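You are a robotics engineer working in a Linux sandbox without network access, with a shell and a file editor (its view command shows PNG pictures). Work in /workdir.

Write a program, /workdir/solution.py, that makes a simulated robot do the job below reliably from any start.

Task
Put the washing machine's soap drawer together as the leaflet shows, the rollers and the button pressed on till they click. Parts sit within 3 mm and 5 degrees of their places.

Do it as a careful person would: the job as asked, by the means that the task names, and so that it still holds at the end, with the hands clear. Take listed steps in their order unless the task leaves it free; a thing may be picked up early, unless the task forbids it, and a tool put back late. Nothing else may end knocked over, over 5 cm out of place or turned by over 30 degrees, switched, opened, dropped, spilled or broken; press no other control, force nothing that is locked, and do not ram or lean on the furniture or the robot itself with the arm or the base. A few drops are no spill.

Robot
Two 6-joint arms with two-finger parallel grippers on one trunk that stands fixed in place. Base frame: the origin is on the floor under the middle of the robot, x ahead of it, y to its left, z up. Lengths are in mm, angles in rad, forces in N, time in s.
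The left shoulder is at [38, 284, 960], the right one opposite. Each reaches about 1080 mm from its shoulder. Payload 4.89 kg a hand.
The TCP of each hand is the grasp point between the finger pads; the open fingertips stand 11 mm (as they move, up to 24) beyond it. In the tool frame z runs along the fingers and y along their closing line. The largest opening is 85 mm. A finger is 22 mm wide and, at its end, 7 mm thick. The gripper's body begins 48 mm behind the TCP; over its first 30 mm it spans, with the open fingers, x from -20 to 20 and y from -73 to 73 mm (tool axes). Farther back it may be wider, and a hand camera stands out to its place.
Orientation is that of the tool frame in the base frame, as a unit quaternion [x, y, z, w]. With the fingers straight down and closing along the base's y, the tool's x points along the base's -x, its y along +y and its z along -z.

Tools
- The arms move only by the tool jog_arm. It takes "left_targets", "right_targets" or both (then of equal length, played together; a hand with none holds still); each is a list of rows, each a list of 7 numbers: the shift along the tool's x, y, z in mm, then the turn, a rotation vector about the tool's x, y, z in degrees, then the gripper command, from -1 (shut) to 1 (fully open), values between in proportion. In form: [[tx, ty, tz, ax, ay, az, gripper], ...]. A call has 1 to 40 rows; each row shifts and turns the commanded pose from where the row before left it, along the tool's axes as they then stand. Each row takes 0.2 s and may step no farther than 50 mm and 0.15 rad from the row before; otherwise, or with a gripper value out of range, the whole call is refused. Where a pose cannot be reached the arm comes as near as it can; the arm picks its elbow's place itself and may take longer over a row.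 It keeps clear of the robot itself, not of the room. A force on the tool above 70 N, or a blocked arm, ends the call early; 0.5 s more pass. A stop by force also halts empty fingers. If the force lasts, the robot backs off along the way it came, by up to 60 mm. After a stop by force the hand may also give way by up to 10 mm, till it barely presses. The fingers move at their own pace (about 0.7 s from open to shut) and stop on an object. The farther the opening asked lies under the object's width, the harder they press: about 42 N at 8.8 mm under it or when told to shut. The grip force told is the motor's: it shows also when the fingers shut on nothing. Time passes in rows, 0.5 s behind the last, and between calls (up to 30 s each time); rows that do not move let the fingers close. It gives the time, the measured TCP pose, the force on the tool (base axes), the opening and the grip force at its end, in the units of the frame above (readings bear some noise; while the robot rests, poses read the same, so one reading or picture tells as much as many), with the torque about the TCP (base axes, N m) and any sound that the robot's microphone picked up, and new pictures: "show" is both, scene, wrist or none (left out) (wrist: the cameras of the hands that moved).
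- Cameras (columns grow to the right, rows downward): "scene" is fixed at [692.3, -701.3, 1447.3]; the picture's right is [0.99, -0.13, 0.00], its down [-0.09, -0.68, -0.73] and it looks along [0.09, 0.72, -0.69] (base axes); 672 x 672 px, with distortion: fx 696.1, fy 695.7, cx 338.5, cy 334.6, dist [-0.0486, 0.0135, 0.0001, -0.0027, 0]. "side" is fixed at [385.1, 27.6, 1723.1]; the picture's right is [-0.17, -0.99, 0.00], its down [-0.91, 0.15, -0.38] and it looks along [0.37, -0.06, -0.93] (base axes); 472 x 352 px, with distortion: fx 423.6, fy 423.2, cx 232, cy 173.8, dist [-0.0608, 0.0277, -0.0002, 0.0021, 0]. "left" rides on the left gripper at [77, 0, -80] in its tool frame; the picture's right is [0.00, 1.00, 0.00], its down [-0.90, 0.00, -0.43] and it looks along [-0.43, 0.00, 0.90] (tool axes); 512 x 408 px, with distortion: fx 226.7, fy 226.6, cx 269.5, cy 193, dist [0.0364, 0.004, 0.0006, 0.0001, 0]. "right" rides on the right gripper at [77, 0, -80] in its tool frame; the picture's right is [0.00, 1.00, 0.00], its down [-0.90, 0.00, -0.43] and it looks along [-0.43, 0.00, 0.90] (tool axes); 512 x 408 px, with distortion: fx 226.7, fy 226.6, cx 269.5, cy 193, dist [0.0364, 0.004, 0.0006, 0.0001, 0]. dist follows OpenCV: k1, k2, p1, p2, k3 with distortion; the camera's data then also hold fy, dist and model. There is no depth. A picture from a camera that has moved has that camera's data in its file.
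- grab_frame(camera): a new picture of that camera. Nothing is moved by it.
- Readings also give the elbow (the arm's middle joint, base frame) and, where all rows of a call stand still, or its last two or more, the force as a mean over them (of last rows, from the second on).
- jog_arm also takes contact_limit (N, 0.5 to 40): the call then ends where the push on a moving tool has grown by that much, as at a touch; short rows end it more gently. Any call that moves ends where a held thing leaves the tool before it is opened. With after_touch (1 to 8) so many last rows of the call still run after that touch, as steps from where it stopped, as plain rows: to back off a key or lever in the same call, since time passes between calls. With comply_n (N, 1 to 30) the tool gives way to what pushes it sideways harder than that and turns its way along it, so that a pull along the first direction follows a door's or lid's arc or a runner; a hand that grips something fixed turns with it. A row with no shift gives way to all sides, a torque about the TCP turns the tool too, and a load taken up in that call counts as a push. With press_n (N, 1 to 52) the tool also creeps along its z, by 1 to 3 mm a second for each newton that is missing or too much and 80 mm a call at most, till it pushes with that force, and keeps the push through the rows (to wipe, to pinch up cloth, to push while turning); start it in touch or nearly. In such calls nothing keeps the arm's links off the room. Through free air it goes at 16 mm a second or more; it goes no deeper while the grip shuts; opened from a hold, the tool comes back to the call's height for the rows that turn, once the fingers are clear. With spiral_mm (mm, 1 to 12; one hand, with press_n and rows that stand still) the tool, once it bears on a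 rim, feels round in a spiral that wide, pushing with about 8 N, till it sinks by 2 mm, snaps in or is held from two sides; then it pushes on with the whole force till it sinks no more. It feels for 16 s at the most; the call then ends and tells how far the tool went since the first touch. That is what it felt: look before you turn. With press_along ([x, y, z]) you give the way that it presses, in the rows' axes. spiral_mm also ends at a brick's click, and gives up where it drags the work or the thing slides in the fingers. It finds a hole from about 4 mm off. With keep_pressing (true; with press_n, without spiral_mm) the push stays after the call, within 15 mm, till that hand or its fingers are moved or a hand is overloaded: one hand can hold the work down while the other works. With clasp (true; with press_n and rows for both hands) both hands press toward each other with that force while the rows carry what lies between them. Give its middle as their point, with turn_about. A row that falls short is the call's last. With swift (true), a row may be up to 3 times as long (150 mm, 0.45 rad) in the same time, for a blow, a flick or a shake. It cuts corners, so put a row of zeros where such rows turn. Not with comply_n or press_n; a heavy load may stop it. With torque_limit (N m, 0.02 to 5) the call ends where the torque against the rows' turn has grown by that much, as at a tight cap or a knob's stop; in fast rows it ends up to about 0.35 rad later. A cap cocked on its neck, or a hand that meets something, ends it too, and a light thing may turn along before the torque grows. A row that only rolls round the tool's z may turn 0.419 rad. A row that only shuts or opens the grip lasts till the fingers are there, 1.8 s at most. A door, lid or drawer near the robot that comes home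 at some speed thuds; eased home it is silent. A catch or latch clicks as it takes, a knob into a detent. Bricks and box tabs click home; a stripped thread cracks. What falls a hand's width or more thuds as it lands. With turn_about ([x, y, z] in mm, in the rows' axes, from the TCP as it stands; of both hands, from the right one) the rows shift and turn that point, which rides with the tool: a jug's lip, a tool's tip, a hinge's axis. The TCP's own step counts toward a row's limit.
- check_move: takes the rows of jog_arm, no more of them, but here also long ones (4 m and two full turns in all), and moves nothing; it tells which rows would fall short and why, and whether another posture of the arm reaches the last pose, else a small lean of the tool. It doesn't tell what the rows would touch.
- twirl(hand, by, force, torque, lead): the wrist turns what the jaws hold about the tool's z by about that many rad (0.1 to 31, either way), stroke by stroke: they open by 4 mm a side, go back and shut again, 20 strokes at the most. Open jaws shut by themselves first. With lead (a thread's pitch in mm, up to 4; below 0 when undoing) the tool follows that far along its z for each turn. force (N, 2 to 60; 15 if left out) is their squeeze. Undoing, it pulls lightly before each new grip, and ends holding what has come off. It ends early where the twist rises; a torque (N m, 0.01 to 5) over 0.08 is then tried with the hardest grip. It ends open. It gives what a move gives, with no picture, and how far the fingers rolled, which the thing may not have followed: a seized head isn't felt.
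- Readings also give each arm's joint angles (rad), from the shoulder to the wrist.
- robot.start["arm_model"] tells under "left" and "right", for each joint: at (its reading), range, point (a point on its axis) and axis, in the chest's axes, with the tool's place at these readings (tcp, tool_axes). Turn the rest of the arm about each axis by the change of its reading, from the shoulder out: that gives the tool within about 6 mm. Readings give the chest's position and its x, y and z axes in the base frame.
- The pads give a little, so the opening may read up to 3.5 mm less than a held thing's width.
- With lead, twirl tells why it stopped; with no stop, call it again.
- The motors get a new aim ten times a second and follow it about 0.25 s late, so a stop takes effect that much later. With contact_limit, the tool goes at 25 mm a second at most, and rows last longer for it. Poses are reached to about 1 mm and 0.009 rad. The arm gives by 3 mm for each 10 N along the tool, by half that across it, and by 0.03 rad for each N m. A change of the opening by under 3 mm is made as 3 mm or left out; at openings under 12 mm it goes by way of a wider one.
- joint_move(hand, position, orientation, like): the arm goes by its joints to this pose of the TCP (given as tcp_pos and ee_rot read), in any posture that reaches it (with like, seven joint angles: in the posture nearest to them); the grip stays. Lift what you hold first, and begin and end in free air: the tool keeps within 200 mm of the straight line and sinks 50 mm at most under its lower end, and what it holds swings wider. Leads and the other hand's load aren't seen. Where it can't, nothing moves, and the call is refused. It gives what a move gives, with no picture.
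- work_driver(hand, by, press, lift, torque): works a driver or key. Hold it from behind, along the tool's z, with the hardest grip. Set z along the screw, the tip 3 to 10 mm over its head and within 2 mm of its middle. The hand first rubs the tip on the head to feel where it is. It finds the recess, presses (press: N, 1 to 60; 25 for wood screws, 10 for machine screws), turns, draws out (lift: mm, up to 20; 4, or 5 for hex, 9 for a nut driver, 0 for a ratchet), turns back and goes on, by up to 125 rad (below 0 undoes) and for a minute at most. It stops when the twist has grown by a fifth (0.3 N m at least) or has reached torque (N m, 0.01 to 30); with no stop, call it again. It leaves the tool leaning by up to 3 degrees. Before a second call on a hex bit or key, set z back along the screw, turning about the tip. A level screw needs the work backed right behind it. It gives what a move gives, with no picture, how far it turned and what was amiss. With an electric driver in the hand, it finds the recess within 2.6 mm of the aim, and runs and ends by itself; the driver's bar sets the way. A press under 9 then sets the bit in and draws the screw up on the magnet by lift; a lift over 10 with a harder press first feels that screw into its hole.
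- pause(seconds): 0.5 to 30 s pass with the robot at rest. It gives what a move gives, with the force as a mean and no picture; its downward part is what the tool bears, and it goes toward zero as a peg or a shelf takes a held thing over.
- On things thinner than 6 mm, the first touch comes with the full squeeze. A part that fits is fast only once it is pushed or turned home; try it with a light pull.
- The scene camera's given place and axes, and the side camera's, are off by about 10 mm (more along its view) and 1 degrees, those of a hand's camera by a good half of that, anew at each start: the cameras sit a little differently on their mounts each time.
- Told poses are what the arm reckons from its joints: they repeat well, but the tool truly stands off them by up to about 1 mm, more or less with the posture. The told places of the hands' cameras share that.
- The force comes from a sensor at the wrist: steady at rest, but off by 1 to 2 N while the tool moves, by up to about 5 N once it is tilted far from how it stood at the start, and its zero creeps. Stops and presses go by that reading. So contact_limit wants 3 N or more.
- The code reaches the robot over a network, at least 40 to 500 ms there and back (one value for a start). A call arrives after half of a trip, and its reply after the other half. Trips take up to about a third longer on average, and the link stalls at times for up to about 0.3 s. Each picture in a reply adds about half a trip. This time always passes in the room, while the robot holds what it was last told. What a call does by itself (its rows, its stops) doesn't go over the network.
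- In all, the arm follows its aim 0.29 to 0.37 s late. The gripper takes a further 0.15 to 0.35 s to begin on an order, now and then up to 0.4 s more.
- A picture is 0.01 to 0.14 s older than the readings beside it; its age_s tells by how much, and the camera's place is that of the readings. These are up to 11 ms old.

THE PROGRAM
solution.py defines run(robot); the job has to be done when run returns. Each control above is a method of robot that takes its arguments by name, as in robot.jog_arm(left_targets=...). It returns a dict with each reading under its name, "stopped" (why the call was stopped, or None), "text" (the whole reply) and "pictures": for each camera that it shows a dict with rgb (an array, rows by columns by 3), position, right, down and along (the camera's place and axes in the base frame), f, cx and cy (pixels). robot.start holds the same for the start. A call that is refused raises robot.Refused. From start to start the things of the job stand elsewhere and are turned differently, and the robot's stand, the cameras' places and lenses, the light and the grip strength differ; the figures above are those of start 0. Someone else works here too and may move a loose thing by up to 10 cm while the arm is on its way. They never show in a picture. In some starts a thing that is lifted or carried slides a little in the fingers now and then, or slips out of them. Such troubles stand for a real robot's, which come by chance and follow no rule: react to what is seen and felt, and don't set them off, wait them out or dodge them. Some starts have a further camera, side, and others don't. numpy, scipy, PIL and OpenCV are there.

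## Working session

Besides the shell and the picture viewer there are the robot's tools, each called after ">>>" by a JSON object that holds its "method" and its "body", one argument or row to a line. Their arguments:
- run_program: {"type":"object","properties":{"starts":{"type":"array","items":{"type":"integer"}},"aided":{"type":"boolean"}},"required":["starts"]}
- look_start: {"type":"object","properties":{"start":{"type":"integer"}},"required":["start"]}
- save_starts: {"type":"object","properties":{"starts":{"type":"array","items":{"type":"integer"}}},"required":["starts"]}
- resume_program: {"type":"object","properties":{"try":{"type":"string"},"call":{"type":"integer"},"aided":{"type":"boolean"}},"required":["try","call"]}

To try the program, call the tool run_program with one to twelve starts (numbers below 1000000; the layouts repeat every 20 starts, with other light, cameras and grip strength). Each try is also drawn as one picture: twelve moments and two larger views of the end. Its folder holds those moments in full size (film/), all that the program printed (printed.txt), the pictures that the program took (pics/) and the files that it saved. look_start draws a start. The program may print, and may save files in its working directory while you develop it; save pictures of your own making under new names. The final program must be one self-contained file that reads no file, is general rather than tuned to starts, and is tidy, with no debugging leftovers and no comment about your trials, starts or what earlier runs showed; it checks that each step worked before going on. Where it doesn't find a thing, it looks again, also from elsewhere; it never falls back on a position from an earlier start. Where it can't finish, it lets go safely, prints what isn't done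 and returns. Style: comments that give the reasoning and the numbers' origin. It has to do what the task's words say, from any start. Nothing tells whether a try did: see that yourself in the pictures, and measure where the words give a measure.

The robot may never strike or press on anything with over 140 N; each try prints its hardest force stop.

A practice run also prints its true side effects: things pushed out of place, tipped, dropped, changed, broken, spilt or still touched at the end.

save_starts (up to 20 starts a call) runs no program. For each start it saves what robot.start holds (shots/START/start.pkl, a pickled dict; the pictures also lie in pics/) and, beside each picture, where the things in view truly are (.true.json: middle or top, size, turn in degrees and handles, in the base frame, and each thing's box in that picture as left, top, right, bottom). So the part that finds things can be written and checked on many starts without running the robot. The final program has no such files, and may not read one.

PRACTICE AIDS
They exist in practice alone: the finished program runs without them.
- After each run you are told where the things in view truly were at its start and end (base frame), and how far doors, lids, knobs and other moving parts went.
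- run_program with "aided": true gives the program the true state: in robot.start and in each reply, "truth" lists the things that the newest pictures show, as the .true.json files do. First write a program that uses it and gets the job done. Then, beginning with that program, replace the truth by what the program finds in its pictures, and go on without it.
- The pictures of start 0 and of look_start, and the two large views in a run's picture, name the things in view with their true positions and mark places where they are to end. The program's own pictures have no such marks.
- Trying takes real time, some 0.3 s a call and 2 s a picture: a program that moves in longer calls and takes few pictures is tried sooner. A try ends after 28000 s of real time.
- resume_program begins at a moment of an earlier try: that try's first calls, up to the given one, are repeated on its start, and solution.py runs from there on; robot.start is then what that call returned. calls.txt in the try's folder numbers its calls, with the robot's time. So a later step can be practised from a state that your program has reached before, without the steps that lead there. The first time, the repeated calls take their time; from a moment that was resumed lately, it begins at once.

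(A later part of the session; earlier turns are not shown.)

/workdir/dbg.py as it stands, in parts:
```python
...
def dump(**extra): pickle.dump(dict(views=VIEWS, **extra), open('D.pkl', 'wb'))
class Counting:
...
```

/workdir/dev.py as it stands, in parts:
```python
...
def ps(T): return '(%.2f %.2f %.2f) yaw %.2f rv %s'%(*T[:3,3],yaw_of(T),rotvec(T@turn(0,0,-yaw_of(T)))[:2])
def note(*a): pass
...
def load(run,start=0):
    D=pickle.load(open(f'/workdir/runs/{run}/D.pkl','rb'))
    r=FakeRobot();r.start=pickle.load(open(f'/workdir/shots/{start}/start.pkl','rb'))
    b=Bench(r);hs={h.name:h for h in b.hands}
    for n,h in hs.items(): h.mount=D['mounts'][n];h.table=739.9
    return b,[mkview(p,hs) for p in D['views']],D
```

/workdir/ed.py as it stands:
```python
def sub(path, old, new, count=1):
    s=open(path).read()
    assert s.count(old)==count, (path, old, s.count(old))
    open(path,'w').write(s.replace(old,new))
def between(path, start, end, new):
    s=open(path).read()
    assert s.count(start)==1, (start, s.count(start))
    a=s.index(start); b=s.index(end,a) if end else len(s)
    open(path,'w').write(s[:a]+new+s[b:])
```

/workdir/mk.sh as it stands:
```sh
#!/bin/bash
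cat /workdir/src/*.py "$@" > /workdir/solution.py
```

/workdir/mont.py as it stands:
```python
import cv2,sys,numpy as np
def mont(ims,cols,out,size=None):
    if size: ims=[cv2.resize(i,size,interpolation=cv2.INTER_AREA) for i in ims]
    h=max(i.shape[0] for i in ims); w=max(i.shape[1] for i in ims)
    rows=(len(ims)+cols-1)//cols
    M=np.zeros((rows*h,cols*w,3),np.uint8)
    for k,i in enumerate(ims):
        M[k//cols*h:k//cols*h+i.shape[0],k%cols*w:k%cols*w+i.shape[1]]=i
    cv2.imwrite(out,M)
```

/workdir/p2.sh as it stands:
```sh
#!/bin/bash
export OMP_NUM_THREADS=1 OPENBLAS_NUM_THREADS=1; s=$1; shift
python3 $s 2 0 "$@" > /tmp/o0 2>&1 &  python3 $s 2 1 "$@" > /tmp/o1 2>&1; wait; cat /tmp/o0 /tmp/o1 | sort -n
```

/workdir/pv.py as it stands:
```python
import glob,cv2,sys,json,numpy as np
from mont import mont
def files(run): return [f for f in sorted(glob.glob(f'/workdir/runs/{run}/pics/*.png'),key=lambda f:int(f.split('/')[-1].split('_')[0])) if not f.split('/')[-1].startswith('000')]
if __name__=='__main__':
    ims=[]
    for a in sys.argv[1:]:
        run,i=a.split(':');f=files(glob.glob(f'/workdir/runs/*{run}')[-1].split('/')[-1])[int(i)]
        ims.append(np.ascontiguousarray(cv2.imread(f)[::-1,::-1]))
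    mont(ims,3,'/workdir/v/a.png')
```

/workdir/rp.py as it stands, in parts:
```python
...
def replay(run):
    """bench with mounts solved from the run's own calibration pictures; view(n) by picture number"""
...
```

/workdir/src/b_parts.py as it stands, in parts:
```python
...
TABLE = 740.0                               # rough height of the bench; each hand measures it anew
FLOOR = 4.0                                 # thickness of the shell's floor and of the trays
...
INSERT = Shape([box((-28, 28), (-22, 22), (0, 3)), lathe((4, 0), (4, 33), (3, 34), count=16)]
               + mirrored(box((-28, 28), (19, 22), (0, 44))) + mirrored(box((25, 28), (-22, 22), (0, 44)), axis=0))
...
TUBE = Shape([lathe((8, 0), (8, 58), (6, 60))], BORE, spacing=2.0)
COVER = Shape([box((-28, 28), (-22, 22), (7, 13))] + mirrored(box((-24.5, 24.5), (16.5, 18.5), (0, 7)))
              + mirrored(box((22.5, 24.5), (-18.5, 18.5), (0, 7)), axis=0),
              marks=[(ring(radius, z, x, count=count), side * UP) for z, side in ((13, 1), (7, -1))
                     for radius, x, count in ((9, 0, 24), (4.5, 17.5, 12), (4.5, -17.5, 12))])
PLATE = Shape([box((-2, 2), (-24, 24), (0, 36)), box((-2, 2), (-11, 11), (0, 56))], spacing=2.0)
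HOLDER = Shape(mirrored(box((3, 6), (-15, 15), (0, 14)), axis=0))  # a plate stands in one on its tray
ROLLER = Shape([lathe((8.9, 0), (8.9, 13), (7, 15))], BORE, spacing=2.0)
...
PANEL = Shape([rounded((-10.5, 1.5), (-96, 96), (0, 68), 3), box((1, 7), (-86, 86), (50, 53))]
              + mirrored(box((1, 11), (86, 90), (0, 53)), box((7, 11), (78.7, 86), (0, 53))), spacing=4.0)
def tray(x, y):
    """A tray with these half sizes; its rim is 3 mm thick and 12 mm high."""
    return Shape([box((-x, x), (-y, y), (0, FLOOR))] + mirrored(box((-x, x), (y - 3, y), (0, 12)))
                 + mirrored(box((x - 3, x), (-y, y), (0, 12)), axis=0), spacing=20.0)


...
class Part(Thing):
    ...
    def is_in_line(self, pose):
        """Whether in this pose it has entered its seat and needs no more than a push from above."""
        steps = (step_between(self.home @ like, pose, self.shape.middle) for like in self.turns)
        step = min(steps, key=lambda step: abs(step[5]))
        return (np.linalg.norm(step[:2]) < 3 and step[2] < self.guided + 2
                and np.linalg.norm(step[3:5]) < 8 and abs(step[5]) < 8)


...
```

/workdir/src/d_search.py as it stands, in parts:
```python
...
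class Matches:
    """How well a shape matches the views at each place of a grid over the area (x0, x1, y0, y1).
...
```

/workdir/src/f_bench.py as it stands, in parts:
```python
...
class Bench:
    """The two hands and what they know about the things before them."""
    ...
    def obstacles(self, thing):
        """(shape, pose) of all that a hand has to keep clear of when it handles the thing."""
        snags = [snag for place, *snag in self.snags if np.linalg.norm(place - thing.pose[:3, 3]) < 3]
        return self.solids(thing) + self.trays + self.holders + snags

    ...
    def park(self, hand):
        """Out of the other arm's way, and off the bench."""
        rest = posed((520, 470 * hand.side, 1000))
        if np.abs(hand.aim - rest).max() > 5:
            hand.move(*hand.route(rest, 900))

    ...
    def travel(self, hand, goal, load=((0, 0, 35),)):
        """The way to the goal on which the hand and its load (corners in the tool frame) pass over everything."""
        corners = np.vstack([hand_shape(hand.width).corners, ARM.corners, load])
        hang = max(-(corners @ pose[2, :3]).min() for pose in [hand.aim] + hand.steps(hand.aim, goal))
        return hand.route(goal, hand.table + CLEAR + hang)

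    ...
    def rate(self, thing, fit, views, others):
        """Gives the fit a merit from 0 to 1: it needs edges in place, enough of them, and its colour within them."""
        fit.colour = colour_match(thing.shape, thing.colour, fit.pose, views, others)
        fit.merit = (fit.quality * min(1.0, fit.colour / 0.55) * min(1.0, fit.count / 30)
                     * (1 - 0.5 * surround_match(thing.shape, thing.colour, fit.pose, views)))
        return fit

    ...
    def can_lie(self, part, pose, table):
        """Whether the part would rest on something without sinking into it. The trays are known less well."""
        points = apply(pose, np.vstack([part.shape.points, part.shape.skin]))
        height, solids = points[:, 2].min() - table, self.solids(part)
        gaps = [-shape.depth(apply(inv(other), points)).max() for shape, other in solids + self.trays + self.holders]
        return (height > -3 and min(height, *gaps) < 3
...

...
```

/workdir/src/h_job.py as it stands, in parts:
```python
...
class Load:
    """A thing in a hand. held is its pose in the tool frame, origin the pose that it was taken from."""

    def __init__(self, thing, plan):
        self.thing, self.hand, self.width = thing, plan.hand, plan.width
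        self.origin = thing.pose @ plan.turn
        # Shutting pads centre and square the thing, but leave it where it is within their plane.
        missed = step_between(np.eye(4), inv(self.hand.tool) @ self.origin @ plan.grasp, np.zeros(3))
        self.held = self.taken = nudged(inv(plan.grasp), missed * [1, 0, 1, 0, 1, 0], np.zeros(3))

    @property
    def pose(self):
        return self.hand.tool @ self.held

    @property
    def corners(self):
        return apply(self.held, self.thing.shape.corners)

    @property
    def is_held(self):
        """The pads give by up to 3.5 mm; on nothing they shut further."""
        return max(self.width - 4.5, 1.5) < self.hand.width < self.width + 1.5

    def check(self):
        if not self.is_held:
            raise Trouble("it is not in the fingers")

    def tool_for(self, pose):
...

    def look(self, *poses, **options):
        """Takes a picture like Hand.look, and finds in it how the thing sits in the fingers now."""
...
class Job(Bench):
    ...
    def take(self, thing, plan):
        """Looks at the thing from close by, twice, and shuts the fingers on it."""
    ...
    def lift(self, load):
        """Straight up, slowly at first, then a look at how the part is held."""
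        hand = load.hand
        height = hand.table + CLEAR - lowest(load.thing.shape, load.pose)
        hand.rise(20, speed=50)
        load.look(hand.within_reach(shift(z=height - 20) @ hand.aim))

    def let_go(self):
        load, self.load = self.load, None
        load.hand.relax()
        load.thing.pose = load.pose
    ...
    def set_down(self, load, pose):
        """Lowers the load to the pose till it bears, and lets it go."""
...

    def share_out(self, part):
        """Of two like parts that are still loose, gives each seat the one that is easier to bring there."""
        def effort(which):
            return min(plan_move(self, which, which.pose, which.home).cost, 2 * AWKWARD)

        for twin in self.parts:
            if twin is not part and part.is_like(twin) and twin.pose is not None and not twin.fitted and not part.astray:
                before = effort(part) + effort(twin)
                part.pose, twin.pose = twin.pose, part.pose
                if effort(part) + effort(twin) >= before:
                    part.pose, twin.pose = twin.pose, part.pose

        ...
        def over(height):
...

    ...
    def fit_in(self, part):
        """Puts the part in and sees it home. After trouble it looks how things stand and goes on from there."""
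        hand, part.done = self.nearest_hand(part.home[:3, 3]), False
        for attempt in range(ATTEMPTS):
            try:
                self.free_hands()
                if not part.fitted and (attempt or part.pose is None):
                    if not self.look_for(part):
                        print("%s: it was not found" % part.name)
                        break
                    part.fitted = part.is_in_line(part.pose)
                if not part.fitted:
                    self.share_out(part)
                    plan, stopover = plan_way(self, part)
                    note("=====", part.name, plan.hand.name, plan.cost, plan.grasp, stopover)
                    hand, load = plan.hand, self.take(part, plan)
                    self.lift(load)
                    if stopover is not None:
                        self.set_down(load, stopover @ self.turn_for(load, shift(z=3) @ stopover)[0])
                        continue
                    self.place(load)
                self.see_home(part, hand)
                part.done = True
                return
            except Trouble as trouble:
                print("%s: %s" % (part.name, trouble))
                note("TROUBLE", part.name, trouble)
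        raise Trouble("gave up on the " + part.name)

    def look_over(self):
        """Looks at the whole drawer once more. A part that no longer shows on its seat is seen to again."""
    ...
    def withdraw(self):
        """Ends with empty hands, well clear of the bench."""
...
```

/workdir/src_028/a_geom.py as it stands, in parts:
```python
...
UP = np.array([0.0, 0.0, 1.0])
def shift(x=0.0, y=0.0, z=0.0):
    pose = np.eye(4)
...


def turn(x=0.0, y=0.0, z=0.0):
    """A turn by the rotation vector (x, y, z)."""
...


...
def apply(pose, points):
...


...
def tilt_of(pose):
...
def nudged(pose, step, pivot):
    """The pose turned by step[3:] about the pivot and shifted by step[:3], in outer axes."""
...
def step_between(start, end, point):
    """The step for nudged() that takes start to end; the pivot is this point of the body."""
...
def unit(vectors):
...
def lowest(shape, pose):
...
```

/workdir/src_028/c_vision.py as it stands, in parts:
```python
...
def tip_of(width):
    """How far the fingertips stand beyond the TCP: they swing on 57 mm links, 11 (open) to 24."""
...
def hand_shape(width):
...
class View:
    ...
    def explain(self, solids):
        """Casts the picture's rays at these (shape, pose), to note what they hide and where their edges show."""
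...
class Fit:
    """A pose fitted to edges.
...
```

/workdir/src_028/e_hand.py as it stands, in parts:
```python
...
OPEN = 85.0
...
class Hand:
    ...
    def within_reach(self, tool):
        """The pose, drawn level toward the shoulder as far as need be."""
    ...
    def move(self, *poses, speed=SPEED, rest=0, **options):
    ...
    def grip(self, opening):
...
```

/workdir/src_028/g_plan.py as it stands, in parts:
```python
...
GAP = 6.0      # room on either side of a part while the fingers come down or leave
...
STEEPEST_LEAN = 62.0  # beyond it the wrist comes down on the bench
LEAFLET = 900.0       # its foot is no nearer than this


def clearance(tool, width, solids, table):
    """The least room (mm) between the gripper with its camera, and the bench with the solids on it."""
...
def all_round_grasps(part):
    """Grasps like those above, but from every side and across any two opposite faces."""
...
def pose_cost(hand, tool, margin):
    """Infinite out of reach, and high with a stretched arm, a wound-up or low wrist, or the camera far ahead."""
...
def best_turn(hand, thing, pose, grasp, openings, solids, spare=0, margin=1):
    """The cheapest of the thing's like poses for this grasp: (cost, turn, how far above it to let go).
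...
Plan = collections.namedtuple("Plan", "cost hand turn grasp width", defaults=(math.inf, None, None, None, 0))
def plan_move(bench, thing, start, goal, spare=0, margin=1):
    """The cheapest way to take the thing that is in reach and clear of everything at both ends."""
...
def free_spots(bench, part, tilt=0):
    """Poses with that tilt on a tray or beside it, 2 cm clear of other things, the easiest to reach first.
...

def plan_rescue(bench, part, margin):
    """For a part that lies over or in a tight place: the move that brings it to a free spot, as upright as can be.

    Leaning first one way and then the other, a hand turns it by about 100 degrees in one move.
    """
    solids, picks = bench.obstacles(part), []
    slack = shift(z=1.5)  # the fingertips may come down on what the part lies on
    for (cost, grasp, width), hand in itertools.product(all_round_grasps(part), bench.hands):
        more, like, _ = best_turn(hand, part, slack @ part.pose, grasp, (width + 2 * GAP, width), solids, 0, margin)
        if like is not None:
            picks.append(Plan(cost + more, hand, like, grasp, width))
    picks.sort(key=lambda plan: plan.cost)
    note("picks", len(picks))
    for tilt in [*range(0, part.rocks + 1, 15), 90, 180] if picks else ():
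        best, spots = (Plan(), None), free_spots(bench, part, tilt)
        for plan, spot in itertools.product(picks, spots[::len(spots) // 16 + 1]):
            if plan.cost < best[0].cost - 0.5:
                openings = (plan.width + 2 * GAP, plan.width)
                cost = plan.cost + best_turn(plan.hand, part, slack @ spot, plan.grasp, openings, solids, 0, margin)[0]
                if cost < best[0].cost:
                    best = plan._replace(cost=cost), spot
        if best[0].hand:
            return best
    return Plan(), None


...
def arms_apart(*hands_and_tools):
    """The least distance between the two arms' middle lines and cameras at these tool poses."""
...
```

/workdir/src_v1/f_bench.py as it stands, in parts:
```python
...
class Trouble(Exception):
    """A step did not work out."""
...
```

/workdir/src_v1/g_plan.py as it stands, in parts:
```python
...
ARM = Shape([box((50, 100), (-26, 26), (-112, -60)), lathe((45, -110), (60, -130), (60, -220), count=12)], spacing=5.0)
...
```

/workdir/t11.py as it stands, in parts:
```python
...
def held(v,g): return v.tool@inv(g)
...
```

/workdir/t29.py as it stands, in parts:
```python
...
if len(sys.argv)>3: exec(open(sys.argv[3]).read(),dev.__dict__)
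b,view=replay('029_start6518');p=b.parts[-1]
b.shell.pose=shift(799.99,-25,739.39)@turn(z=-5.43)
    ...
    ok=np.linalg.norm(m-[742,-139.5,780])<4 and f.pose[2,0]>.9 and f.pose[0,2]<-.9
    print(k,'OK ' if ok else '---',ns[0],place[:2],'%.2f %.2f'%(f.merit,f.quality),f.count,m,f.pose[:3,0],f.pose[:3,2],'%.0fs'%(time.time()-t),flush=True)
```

```bash
cd /workdir && cat > var1.py <<'E'
import os
def search_fallen(self, part, views, area):
        shape, table, solids = part.shape, views[0].hand.table, self.solids(part)
        for view in views:
            view.explain(solids + self.trays + self.holders)
        c='/tmp/g_%d_%d_%d.pkl'%(area[0]*100,area[1]*100,area[2]*100)
        if os.path.exists(c): guesses=pickle.load(open(c,'rb'))
        else:
            step, rests = 45 if shape.radius < 20 else 18, []
            for tilt in range(0, 181, step):
                on_end = tilt % 180 == 0
                for spin in [0] if on_end else np.arange(0, 360 / part.fold, 22.5):
                    rest = turn(y=tilt) @ turn(z=spin) @ shift(*-shape.middle)
                    yaws = np.arange(0, 360 / part.fold if on_end else 360, min(step, 30))
                    rests.append((shift(z=table - lowest(shape, rest)) @ rest, yaws))
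            matches = Matches(shape, part.colour, rests, views, area, np.clip(shape.radius / 13, 1.5, 5), heights=15, doubt=2)
            guesses = matches.best(6, apart=max(shape.radius / 2, 12), variants=8, least=0.08)
            pickle.dump(guesses,open(c,'wb'))
        guesses += [shift(z=z) @ part.home for z in range(0, part.entry + 4, 6)]
        size=max(1,shape.radius/50)
        def fit_from(guess):
            fit = self.rate(part, Fit(shape, guess, views, (6, 6, 6, 15, 15, 15), (round(7*size),7, 4, 3, 2), solids), views, solids)
            fit.merit *= part.is_in_line(fit.pose) or self.can_lie(part, fit.pose, table)
            return fit

        fits = [fit_from(guess) for guess in guesses]
        bulk=shape.skin.mean(0)
        for _ in range(3):
            for fit in sorted(fits, key=lambda fit: -fit.merit)[:2]:
                nudges = np.kron(np.diag([4*size, 4*size, 5*size, 12, 12, 12]), [[1], [-1]])
                fits += [fit_from(nudged(fit.pose, nudge, apply(fit.pose, shape.middle))) for nudge in nudges]
                fits += [fit_from(fit.pose @ nudged(np.eye(4), np.r_[0, 0, 0, flip], bulk))
                         for flip in (90 * X, 180 * X, 270 * X, 180 * Y,180*UP)]
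        best = max(fits, key=lambda fit: fit.merit)
        return max((fit for fit in fits if fit.merit >= 0.85 * best.merit
                    and np.linalg.norm(step_between(best.pose, fit.pose, shape.middle)[:3]) < 15),
                   key=lambda fit: fit.count * (fit.quality - 0.5))
Bench.search_fallen=search_fallen
E
time ./p2.sh t29.py var1.py; python3 -c "
from dev import *
for s in (PANEL,COVER,INSERT,PLATE,TUBE,ROLLER): print(s.middle,s.skin.mean(0),s.radius)"
```

```text
0 OK  376 [740.04 -70.54] 0.77 0.88 939 [ 741.82 -139.12  779.82] [-0.03 -0.26  0.97] [-0.98 -0.18 -0.08] 39s
1 OK  385 [669.09   1.97] 0.79 0.91 910 [ 741.97 -139.11  780.  ] [-0.04 -0.26  0.97] [-0.98 -0.18 -0.08] 39s
2 OK  394 [ 784.33 -130.94] 0.72 0.82 892 [ 742.02 -139.01  780.26] [-0.02 -0.26  0.97] [-0.98 -0.18 -0.07] 36s
3 OK  403 [ 848.95 -198.29] 0.78 0.85 556 [ 741.79 -139.02  780.26] [-0.02 -0.26  0.97] [-0.98 -0.18 -0.06] 33s
4 OK  419 [685.19  -8.24] 0.79 0.90 893 [ 742.02 -139.03  779.76] [-0.04 -0.26  0.97] [-0.98 -0.18 -0.09] 41s
5 OK  428 [ 784.15 -131.38] 0.72 0.81 885 [ 741.75 -138.97  779.93] [-0.03 -0.26  0.97] [-0.98 -0.18 -0.08] 38s
6 OK  437 [ 849.19 -198.04] 0.76 0.82 560 [ 741.77 -138.95  779.96] [-0.02 -0.26  0.97] [-0.98 -0.18 -0.07] 39s
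7 OK  453 [682.17  -8.72] 0.80 0.92 907 [ 741.99 -139.11  779.99] [-0.03 -0.26  0.97] [-0.98 -0.18 -0.08] 46s
8 OK  462 [668.75   1.83] 0.78 0.89 909 [ 741.8  -139.02  780.18] [-0.03 -0.26  0.97] [-0.98 -0.18 -0.08] 52s
9 OK  471 [816.8  -19.08] 0.76 0.83 612 [ 741.89 -139.01  780.2 ] [-0.02 -0.25  0.97] [-0.98 -0.18 -0.07] 42s
10 OK  487 [684.77  -7.93] 0.79 0.91 901 [ 742.02 -139.02  779.63] [-0.04 -0.26  0.97] [-0.98 -0.18 -0.08] 50s
11 OK  505 [ 849.53 -198.33] 0.76 0.83 555 [ 741.86 -138.83  779.97] [-0.03 -0.26  0.97] [-0.98 -0.18 -0.07] 43s
12 OK  380 [ 746.17 -135.53] 0.68 0.78 925 [ 741.91 -139.08  780.32] [-0.02 -0.26  0.97] [-0.98 -0.18 -0.07] 30s
13 OK  389 [ 754.26 -117.5 ] 0.67 0.77 913 [ 741.78 -138.99  780.28] [-0.02 -0.26  0.97] [-0.98 -0.18 -0.07] 31s
14 OK  398 [ 746.63 -135.27] 0.68 0.78 939 [ 741.9  -139.08  780.24] [-0.02 -0.26  0.97] [-0.98 -0.18 -0.07] 31s
15 OK  407 [ 747.8  -137.09] 0.67 0.77 941 [ 741.82 -138.98  780.27] [-0.02 -0.26  0.97] [-0.98 -0.18 -0.07] 31s
16 OK  423 [ 747.13 -130.14] 0.67 0.78 925 [ 741.76 -139.01  780.27] [-0.03 -0.26  0.97] [-0.98 -0.18 -0.07] 31s
17 OK  441 [ 748.23 -137.23] 0.68 0.79 935 [ 741.8  -139.04  780.2 ] [-0.02 -0.26  0.97] [-0.98 -0.18 -0.07] 29s
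18 OK  475 [ 748.05 -136.9 ] 0.67 0.78 936 [ 741.81 -139.09  780.21] [-0.02 -0.26  0.97] [-0.98 -0.18 -0.07] 30s
19 OK  491 [ 743.6  -104.93] 0.69 0.79 921 [ 741.81 -139.12  780.17] [-0.03 -0.26  0.97] [-0.98 -0.18 -0.08] 31s
[ 0.25  0.   34.  ] [-2.93  0.58 33.62] 101.4101662347218
[0.  0.  6.5] [-0.55 -0.51  7.79] 36.19737559547653
[ 0.  0. 22.] [-0.25 -0.25 18.53] 41.8568990729127
[ 0.  0. 28.] [-0.02 -0.36 22.12] 36.932370625238775
[ 0.  0. 30.] [-0.19 -0.12 33.05] 31.04834939252005
[0.  0.  7.5] [-0.57  0.35  9.39] 11.638728452885221
real	6m20.534s
user	12m17.402s
sys	0m1.665s
```

```bash
cd /workdir && cp -r src src_029 && PYTHONPATH=. python3 - <<'E'
from ed import *
# search
sub('src/f_bench.py','''        def fit_from(guess):
            fit = self.rate(part, Fit(shape, guess, views, (6, 6, 6, 15, 15, 15), (7, 4, 3, 2), solids), views, solids)
            fit.merit *= part.is_in_line(fit.pose) or self.can_lie(part, fit.pose, table)
            return fit

        fits = [fit_from(guess) for guess in guesses]
        for _ in range(2):
            # Parallel edges hold a fit in the wrong place, and some parts look much the same from both ends.
            for fit in sorted(fits, key=lambda fit: -fit.merit)[:2]:
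                nudges = np.kron(np.diag([4, 4, 5, 12, 12, 12]), [[1], [-1]])
                fits += [fit_from(nudged(fit.pose, nudge, apply(fit.pose, shape.middle))) for nudge in nudges]
                fits += [fit_from(fit.pose @ nudged(np.eye(4), np.r_[0, 0, 0, flip], shape.middle))
                         for flip in (90 * X, 180 * X, 270 * X, 180 * Y)]
''','''        size = max(1, round(shape.radius / 50))  # the steps above leave the panel's ends twice as far off

        def fit_from(guess):
            fit = Fit(shape, guess, views, (6, 6, 6, 15, 15, 15), (14, 7, 4, 3, 2)[2 - size:], solids)
            self.rate(part, fit, views, solids)
            fit.merit *= part.is_in_line(fit.pose) or self.can_lie(part, fit.pose, table)
            return fit

        # Parallel edges hold a fit in the wrong place, and some parts look much the same when turned over.
        nudges = np.kron(np.diag([4 * size, 4 * size, 5 * size, 12, 12, 12]), [[1], [-1]])
        flips = [nudged(np.eye(4), np.r_[0, 0, 0, flip], shape.middle) for flip in (90 * X, 180 * X, 270 * X, 180 * Y)]
        flips += [nudged(np.eye(4), np.r_[0, 0, 0, flip], shape.skin.mean(0)) for flip in (180 * Y, 180 * UP)]
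        fits = [fit_from(guess) for guess in guesses]
        for _ in range(1 + size):
            for fit in sorted(fits, key=lambda fit: -fit.merit)[:2]:
                fits += [fit_from(nudged(fit.pose, nudge, apply(fit.pose, shape.middle))) for nudge in nudges]
                fits += [fit_from(fit.pose @ flip) for flip in flips]
''')
sub('src/f_bench.py','''for z in range(0, part.entry + 4, 6)]

        size''','''for z in range(0, part.entry + 4, 6)]
        size''')
sub('src/f_bench.py','fit.merit >= 0.85 * best.merit','fit.merit >= 0.8 * best.merit')
# planning
between('src/g_plan.py','def plan_rescue(','    for tilt in [*range(0, part.rocks','''def plan_picks(bench, part, margin):
    """All ways to take a part however it lies, the cheapest first."""
    solids, picks = bench.obstacles(part), []
    for (cost, grasp, width), hand in itertools.product(all_round_grasps(part), bench.hands):
        more, like, _ = best_turn(hand, part, SLACK @ part.pose, grasp, (width + 2 * GAP, width), solids, 0, margin)
        if like is not None:
            picks.append(Plan(cost + more, hand, like, grasp, width))
    note("picks", len(picks))
    return sorted(picks, key=lambda plan: plan.cost)


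def plan_rescue(bench, part, margin):
    """For a part that lies over or in a tight place: the move that brings it to a free spot, as upright as can be.

    Leaning first one way and then the other, a hand turns it by about 100 degrees in one move.
    """
    solids, picks = bench.obstacles(part), plan_picks(bench, part, margin)
''')
sub('src/g_plan.py','part, slack @ spot,','part, SLACK @ spot,')
sub('src/g_plan.py','''LEAFLET = 900.0       # its foot is no nearer than this
''','''LEAFLET = 900.0       # its foot is no nearer than this
SLACK = shift(z=1.5)  # to take a fallen part, the fingertips may come down on what it lies on
''')
open('src/g_plan.py','a').write('''

def plan_hand_over(bench, panel):
    """For a panel that lies flat: the plans of a first and a second hand, and the pose in which it is passed on.

    Lying so, it can only be taken across its top and foot, and so not be set on its foot. The first
    hand therefore holds it up aslant over a tray, where the second takes it by its top.
    """
    point, closing, width = panel.pinches[0]
    tops = [shift(y=aside) @ facing @ shift(z=7.5 - tip_of(width))
            for facing in facings(panel, point, closing) for aside in (0, 60, -60)]
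    meetings = [shift(*pose[:2, 3], TABLE + 190) @ turn(z=yaw) @ turn(y=tilt) @ shift(*-PANEL.middle)
                for (_, pose), yaw, tilt in itertools.product(bench.trays, range(0, 360, 30), (-42, 42))]
    options = []
    for first, meeting in itertools.product(plan_picks(bench, panel, 1)[:60], meetings):
        other = next(hand for hand in bench.hands if hand is not first.hand)
        cost = first.cost + pose_cost(first.hand, meeting @ first.grasp, 1)
        if cost < math.inf and meeting[1, 2] * other.side > 0.5:  # each hand comes and goes on its own side
            options += [(first, Plan(cost + pose_cost(other, meeting @ top, 1), other, np.eye(4), top, width), meeting)
                        for top in tops]
    for first, second, meeting in sorted(options, key=lambda option: option[1].cost):
        if (second.cost < math.inf
                and clearance(second.grasp, OPEN, [(hand_shape(OPEN), first.grasp), (ARM, first.grasp)], -1000) > 7
                and arms_apart(*((plan.hand, meeting @ plan.grasp) for plan in (first, second))) > 130):
            return first, second, meeting
    raise Trouble("it can't be reached")
''')
# job
sub('src/h_job.py','''    def check(self):
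''','''    @property
    def overlap(self):
        """How far the pads reach over the faces that they press on."""
        x, y, z = apply(self.held, self.thing.shape.points).T
        return (tip_of(self.width) - z)[(np.abs(x) < 11) & (np.abs(np.abs(y) - self.width / 2) < 1.5)].max(initial=0)

    def check(self):
''')
sub('src/h_job.py','''        """Straight up, slowly at first, then a look at how the part is held."""
        hand = load.hand
''','''        """Straight up, slowly at first, then a look at how the part is held. One that is nearly lost goes back."""
        hand, overlap = load.hand, load.overlap
''')
sub('src/h_job.py','''        load.look(hand.within_reach(shift(z=height - 20) @ hand.aim))
''','''        load.look(hand.within_reach(shift(z=height - 20) @ hand.aim))
        note("overlap", overlap, load.overlap)
        if load.overlap < min(9, overlap - 3.5):
            raise Trouble("it has slid to the fingertips")
''')
sub('src/h_job.py','''    def share_out(self, part):
''','''    def stand_up(self, panel):
        """Passes a panel that lies flat from one hand to the other, which sets it on its foot at a free spot."""
        first, second, meeting = plan_hand_over(self, panel)
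        giver, taker = first.hand, second.hand
        solids, openings = self.obstacles(panel), (second.width + 2 * GAP, second.width)

        def effort(spot):
            return (best_turn(taker, panel, spot, second.grasp, openings, solids)[0]
                    + plan_move(self, panel, spot, panel.home, panel.spare).cost)

        spot = min(free_spots(self, panel), key=effort, default=None)
        if spot is None or effort(spot) == math.inf:
            raise Trouble("there is no room to stand it up")
        note("===== hand over", giver.name, second.cost, first.grasp, second.grasp, meeting, spot)
        load = self.take(panel, first)
        self.lift(load)
        load.look(*self.travel(giver, load.tool_for(meeting), load.corners))
        leaving, short = taker, second.grasp @ shift(z=-55)
        try:
            taker.opening = OPEN
            view = taker.look(load.pose @ short @ shift(z=-60), load.pose @ short)
            fit = Fit(PANEL, load.pose, [view], (3, 3, 3, 2, 2, 2), (8, 5, 3, 2), [(hand_shape(giver.width), giver.tool)])
            note("meet", fit.quality, fit.count, step_between(load.pose, fit.pose, PANEL.middle))
            panel.pose, taker.opening = fit.pose, openings[0]
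            taker.move(panel.pose @ short, rest=3)
            if fit.quality < 0.5 or taker.move(panel.pose @ second.grasp, speed=25, contact_limit=5):
                raise Trouble("the second hand did not get to it")
            taker.grip(second.width - 10)
            note("taken", taker.width, taker.force)
            load = Load(panel, second)
            load.check()
            self.load, load.origin, leaving = load, spot, giver
        finally:
            leaving.grip(OPEN)
            leaving.move(leaving.aim @ shift(z=-70), speed=80)
            self.park(leaving)
        self.set_down(load, spot)

    def share_out(self, part):
''')
sub('src/h_job.py','''                if not part.fitted:
                    self.share_out(part)
''','''                if part.shape is PANEL and tilt_of(part.pose) > 45:
                    self.stand_up(part)
                    continue
                if not part.fitted:
                    self.share_out(part)
''')
E
cat > t30.py <<'E'
from rp import *
b,view=replay('029_start6518');p=b.parts[-1];dev.note=lambda *a:print(*a)
b.shell.pose=shift(799.99,-25,739.39)@turn(z=-5.43)
for q in b.parts[:-1]: q.pose=q.home;q.fitted=True
p.astray=True
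R=np.eye(4);R[:3,0]=unit([-0.03,-0.26,0.97]);R[:3,1]=unit(np.cross([-0.98,-0.18,-0.08],R[:3,0]));R[:3,2]=np.cross(R[:3,0],R[:3,1])
poses=[shift(741.8,-139,780)@R@shift(*-PANEL.middle)]
for y,yaw,t in ((-450,0,-90),(-450,90,90),(-450,200,90),(200,30,-90),(200,100,90),(450,270,-90)):
    r=turn(z=yaw)@turn(y=t)@shift(*-PANEL.middle);poses.append(shift(790,y,(743.4 if y==200 else 739.4)-lowest(PANEL,r))@r)
for q in poses:
    p.pose=q;t=time.time()
    try:
        f,s,m=plan_hand_over(b,p);print(f.hand.name,'%.2f %.2f'%(f.cost,s.cost),f.grasp[:3,3],f.grasp[:3,2],'|',s.grasp[:3,3],s.grasp[:3,0],'|',m[:3,3],m[:3,2],'leans',180-tilt_of(m@f.grasp),180-tilt_of(m@s.grasp),arms_apart(*((pl.hand,m@pl.grasp) for pl in (f,s))),'%.0fs'%(time.time()-t))
    except Trouble as e: print(e)
t=time.time();S=free_spots(b,p);print(len(S),[(ps(s)[:30],round(plan_move(b,p,s,p.home,p.spare).cost,1)) for s in S],time.time()-t)
E
python3 t30.py
```

```text
picks 191
right 2.43 4.11 [ 3.91 -0.   34.  ] [-1.  0.  0.] | [ -4.5 -60.   78.5] [-0. -1. -0.] | [ 822.49 -298.52  904.57] [0.   0.67 0.74] leans 48.0 41.99999999999997 144.9152103941094 2s
picks 123
right 3.60 5.28 [ 8.91 -0.   34.  ] [-1.  0.  0.] | [ -4.5 -60.   78.5] [-0. -1. -0.] | [ 822.49 -298.52  904.57] [0.   0.67 0.74] leans 48.0 41.99999999999997 147.97652927764 2s
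picks 100
right 1.83 3.69 [-12.91   0.    34.  ] [1. 0. 0.] | [-4.5 60.  78.5] [-0.  1. -0.] | [ 822.49 -298.89  904.9 ] [0.   0.67 0.74] leans 48.0 41.99999999999997 144.91521039410944 1s
picks 215
right 2.87 4.73 [-12.91   0.    34.  ] [1. 0. 0.] | [-4.5 60.  78.5] [-0.  1. -0.] | [ 822.49 -298.89  904.9 ] [0.   0.67 0.74] leans 48.0 41.99999999999997 144.91521039410944 2s
picks 101
left 3.06 4.32 [ 8.91  0.   34.  ] [-1.  0.  0.] | [-4.5 60.  78.5] [-0.  1. -0.] | [851.   232.56 904.57] [-0.   -0.67  0.74] leans 48.0 41.99999999999997 147.97652927764 2s
picks 181
left 1.84 4.42 [-12.91   0.    34.  ] [1. 0. 0.] | [ -4.5 -60.   78.5] [-0. -1. -0.] | [ 811.02 -256.09  904.9 ] [ 0.33 -0.58  0.74] leans 48.0 41.99999999999997 161.19809740752913 2s
picks 64
left 2.87 5.56 [ 8.91 -0.   34.  ] [-1.  0.  0.] | [-4.5 60.  78.5] [-0.  1. -0.] | [ 811.2  -256.41  904.57] [ 0.33 -0.58  0.74] leans 48.0 41.99999999999997 163.84856025252515 1s
26 [('(851.00 144.50 743.52) yaw 90.', 1.2), ('(851.00 145.00 743.52) yaw -90', 1.7), ('(747.21 -279.30 743.52) yaw 2.', 1.7), ('(747.71 -279.28 743.52) yaw -1', 1.7), ('(851.00 188.00 743.52) yaw 90.', 1.2), ('(851.00 188.50 743.52) yaw -90', 1.7), ('(851.00 231.50 743.52) yaw 90.', 1.2), ('(851.00 232.00 743.52) yaw -90', 1.7), ('(851.00 275.00 743.52) yaw 90.', 1.2), ('(851.00 275.50 743.52) yaw -90', 1.7), ('(897.26 -272.63 743.52) yaw 2.', 1.7), ('(897.76 -272.61 743.52) yaw -1', 1.7), ('(851.00 366.50 739.52) yaw 90.', 1.2), ('(851.00 367.00 739.52) yaw -90', 1.7), ('(829.93 -443.45 739.52) yaw -8', 1.1), ('(829.95 -443.95 739.52) yaw 92', 1.9), ('(758.45 -532.21 739.52) yaw 2.', 2.0), ('(758.95 -532.19 739.52) yaw -1', 1.5), ('(808.47 -529.99 739.52) yaw 2.', 2.0), ('(808.97 -529.96 739.52) yaw -1', 1.5), ('(935.00 452.00 739.52) yaw 0.0',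 np.float64(2.3)), ('(935.50 452.00 739.52) yaw 180', np.float64(2.3)), ('(858.49 -527.76 739.52) yaw 2.', 2.0), ('(858.98 -527.74 739.52) yaw -1', 1.5), ('(908.50 -525.54 739.52) yaw 2.', 2.0), ('(909.00 -525.52 739.52) yaw -1', np.float64(1.5))] 3.1441752910614014
```

```bash
cd /workdir && PYTHONPATH=. python3 - <<'E'
from ed import *
sub('src/h_job.py','''        spot = min(free_spots(self, panel), key=effort, default=None)
''','''        on_trays = [spot for spot in free_spots(self, panel) if spot[2, 3] > self.shell.pose[2, 3] + FLOOR / 2]
        spot = min(on_trays, key=effort, default=None)
''')
sub('src/h_job.py','which sets it on its foot at a free spot."""','which sets it on its foot on a tray."""')
sub('src/g_plan.py','''    meetings = [shift(*pose[:2, 3], TABLE + 190) @''','''    meetings = [shift(pose[0, 3] - 40, pose[1, 3], TABLE + 190) @''')
E
cp /tmp/rp_029_start6518.pkl rp6518.pkl
cat > exp11.py <<'E'
def run(robot):
    b=Job(Counting(robot));D=pickle.load(open('/workdir/rp6518.pkl','rb'));t0=time.time()
    for h,(m,t) in zip(b.hands,D['m']): h.mount,h.table=m,t
    b.trays=[(tray(*c),p) for c,p in D['trays']]
    b.holders=[(HOLDER,q) for p,q in zip(b.parts,D['parts']) if p.shape is PLATE]
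    b.shell.pose=shift(799.99,-25,739.39)@turn(z=-5.43)
    for q in b.parts[:-1]: q.pose=q.home;q.fitted=q.done=q.clicked=True
    p=b.parts[-1];p.astray=True
    try: b.fit_in(p);b.look_over()
    except Trouble as e: print('TROUBLE',e)
    finally: dump(mounts={h.name:h.mount for h in b.hands},shell=b.shell.pose)
    b.withdraw();print('real',round(time.time()-t0),p.done)
E
./mk.sh dbg.py exp11.py
```

```text
(no output)
```

>>> {"method": "resume_program", "body": {
  "try": "029_start6518",
  "call": 331,
  "aided": true
}}

```text
start 6518: the program ran to its end; ended at 894 s after 58 calls; force stops 0; side effects: none; picture: runs/030_start6518/film.png
truly, at the start (base frame, mm): soap drawer shell middle [838.0, -26.0, 765.0], turned -96.0 degrees; blue softener insert middle [924.0, 165.0, 766.0], turned -90.0 degrees; white siphon tube middle [766.0, 165.0, 774.0], turned -90.0 degrees; blue softener cover middle [836.0, 165.0, 750.0], turned -90.0 degrees; pink bleach insert middle [867.0, 255.0, 766.0], turned -118.0 degrees; white siphon tube middle [766.0, 255.0, 774.0], turned -90.0 degrees; pink bleach cover middle [861.0, 382.0, 747.0], turned 109.0 degrees; blue liquid flap middle [825.0, -327.0, 772.0], turned -88.0 degrees; grey prewash comb middle [821.0, -227.0, 772.0], turned -88.0 degrees; white front panel middle [891.0, -274.0, 778.0], turned -88.0 degrees; black guide roller middle [760.0, -220.0, 751.0], turned -88.0 degrees; black guide roller middle [765.0, -340.0, 751.0], turned -88.0 degrees; orange release button middle [763.0, -280.0, 752.0], turned -88.0 degrees; panel tray middle [823.0, -277.0, 749.0], turned -88.0 degrees
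truly, at the end (base frame, mm): soap drawer shell middle [800.0, -26.0, 765.0], turned -95.0 degrees; blue softener insert middle [751.0, -21.0, 766.0], turned -95.0 degrees; white siphon tube middle [837.0, -29.0, 780.0], turned -117.0 degrees; blue softener cover middle [751.0, -21.0, 788.0], turned -96.0 degrees; pink bleach insert middle [837.0, -29.0, 766.0], turned -95.0 degrees; white siphon tube middle [752.0, -21.0, 780.0], turned -111.0 degrees; pink bleach cover middle [837.0, -29.0, 788.0], turned 85.0 degrees; blue liquid flap middle [837.0, 22.0, 772.0], turned -96.0 degrees; grey prewash comb middle [777.0, -74.0, 772.0], turned -95.0 degrees; white front panel middle [687.0, -15.0, 774.0], turned -95.0 degrees; black guide roller middle [901.0, 57.0, 770.0], turned -137.0 degrees; black guide roller middle [884.0, -126.0, 770.0], turned 19.0 degrees; orange release button middle [890.0, -34.0, 784.0], turned -88.0 degrees; panel tray middle [822.0, -277.0, 749.0], turned -87.0 degrees
real 330 True
```

```bash
cd /workdir && cut -c1-260 runs/030_start6518/log.txt; python3 pv.py 030_start6518:8 030_start6518:9 030_start6518:10 030_start6518:11 030_start6518:12 030_start6518:19
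```

```text
[3] shell 0.82 2362 [ 0.12 -0.13  0.25 -0.01  0.02 -0.01]
[3] fallen panel 0.81 0.93 0.97 900 [ 741.91 -139.11  780.16] 94.70 [-0.98 -0.18 -0.08]
[7] shell 0.79 1896 [-0.18 -0.04  0.17  0.04 -0.06  0.05]
[7] fallen panel 0.68 0.79 0.97 936 [ 741.82 -139.25  780.45] 94.15 [-0.98 -0.18 -0.07]
[7] picks 191
[7] ===== hand over right 3.54 <3.91 -0.00 34.00 yaw -90.00 rv [ -0. -90.]> <-4.5 -60.0 78.5 yaw 90.0 lean [ 0. -0.]> <782.49 -298.52 904.57 yaw -90.00 rv [-42.   0.]> <851.00 275.50 743.52 yaw -90.00 rv [0. 0.]>
[7] gripped 68.00 [0.67 0.71 0.7 ] [ 0.47 -0.1  -0.38  0.09  0.14 -0.09]
[8]    other 0.00 [-0.39 -0.25  0.23 -0.3   0.17 -0.01]
[8] held 0.75 [-0.11 -0.23  0.23 -0.16  0.09 -0.03] 68.00
[8] overlap 14.31 14.01
[9]    other -0.00 [ 0.15  0.36  0.46 -0.03 -0.14  0.08]
[9] held 0.79 [ 0.17  0.31  0.28 -0.04 -0.01  0.02] 68.00
[10] meet 0.97 192 [ 0.85 -1.4  -0.93  0.02 -0.    0.19]
[10] taken 11.90 [-3.6   1.4   0.99]
[11] held 0.93 [-0.52  0.27 -0.31  0.05  0.09  0.04] 11.90
[15] look for panel ((0.87 0.89 0.96 810 <849.79 275.94 744.14 yaw -89.89 rv [-0.    0.01]>) (0.68 0.70 0.79 803 <836.73 275.93 744.67 yaw -89.89 rv [ 0. -0.]>))
[15] ===== panel left 1.70 <-4.5 -0.0 78.5 yaw 90.0 lean [ 0. -0.]> None
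[16] confirm 0.96 0.96 155 <850.57 275.84 743.13 yaw -89.78 rv [0.   0.01]>
[17] confirm 0.94 0.94 174 <850.09 275.63 743.69 yaw -89.84 rv [0.   0.01]>
[17] gripped 11.90 [-0.69 -0.7   0.92] [ 0.21 -0.15  0.04 -0.01 -0.12  0.14]
[18]    other 0.01 [ 0.41  0.45 -0.18 -0.06 -0.31 -0.  ]
[18] held 0.88 [ 0.28  0.45 -0.27 -0.04 -0.15 -0.  ] 11.90
[18] overlap 13.02 13.27
[18] seat 0.83 0
[19]    other 0.04 [ 0.72  0.03  2.19 -0.1  -0.22 -0.29]
[19] held 0.78 [ 0.39 -0.14 -0.06 -0.18 -0.12  0.03] 11.90
[19] shell 0.92 443 [ 0.62  0.44 -0.17 -0.01  0.01  0.02]
[20]    other 0.01 [ 0.25  0.23  2.4  -0.05 -0.37 -0.33]
[20] held 0.82 [-0.01  0.42  0.4  -0.02  0.13 -0.32] 11.90
[20] shell 0.95 365 [-0.03  0.04 -0.14 -0.01  0.    0.03]
[20] lowered True <0.14 -0.08 0.50 yaw 0.23 rv [-0.21  0.3 ]> [-0.61 -0.01  2.27] stopped in row 19 (left hand): the force on the tool changed by as much as was asked; the commanded pose now lies on the row's line, as far along as the tool got
[20]    push <683.2 -13.4 818.9 yaw 84.6 lean [0.1 0.2]> [-0.61 -0.01  2.27] 0 11.90
[20]    push <683.2 -13.4 818.8 yaw 84.6 lean [0.1 0.1]> [-1.11  0.79  5.17] 0 11.90
[20]    push <683.2 -13.4 818.8 yaw 84.6 lean [ 0.2 -0. ]> [-3.31  1.79 11.67] 0 11.90
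[20]    push <683.2 -13.4 818.8 yaw 84.6 lean [ 0.1 -0.1]> [-4.61  2.39 15.17] 0 11.90
[20]    push <683.0 -13.4 818.7 yaw 84.6 lean [ 0.1 -0.4]> [-3.91  2.69 20.47] 0 11.90
[20] pushed <0.83 -0.06 0.35 yaw 0.23 rv [-0.18 -0.35]>
[22] shell 0.93 682 [ 0.   -0.1   0.38  0.01 -0.03 -0.09]
[22] inspect 0.87 0.98 303 [ 0.66  0.22  0.27 -0.5  -0.   -0.01]
[26] shell 0.91 1802 [-0.37 -0.44 -0.26 -0.03  0.05 -0.04]
[26] over pink cover 0.80 599 [ 0.95  0.13  0.07 -0.   -0.08  0.56]
[26] over blue cover 0.84 470 [ 0.45 -0.42 -0.18 -0.93  0.07 -0.12]
[26] over comb 0.79 449 [-0.26  0.44  0.06 -0.24 -0.28  0.13]
[26] over flap 0.81 518 [-0.31  0.29  0.62  0.56 -0.47  0.  ]
[26] over left roller 0.76 239 [ 0.03 -0.23  0.5  -1.22 -1.07 -0.04]
[26] over right roller 0.75 334 [ 0.31 -0.18  0.31  0.33 -1.42 -0.05]
[26] over button 0.82 355 [-0.12 -0.09  0.68  0.05  0.11 -0.06]
[26] over panel 0.62 271 [ 0.29 -0.4   1.44 -0.2   0.85  0.18]
```

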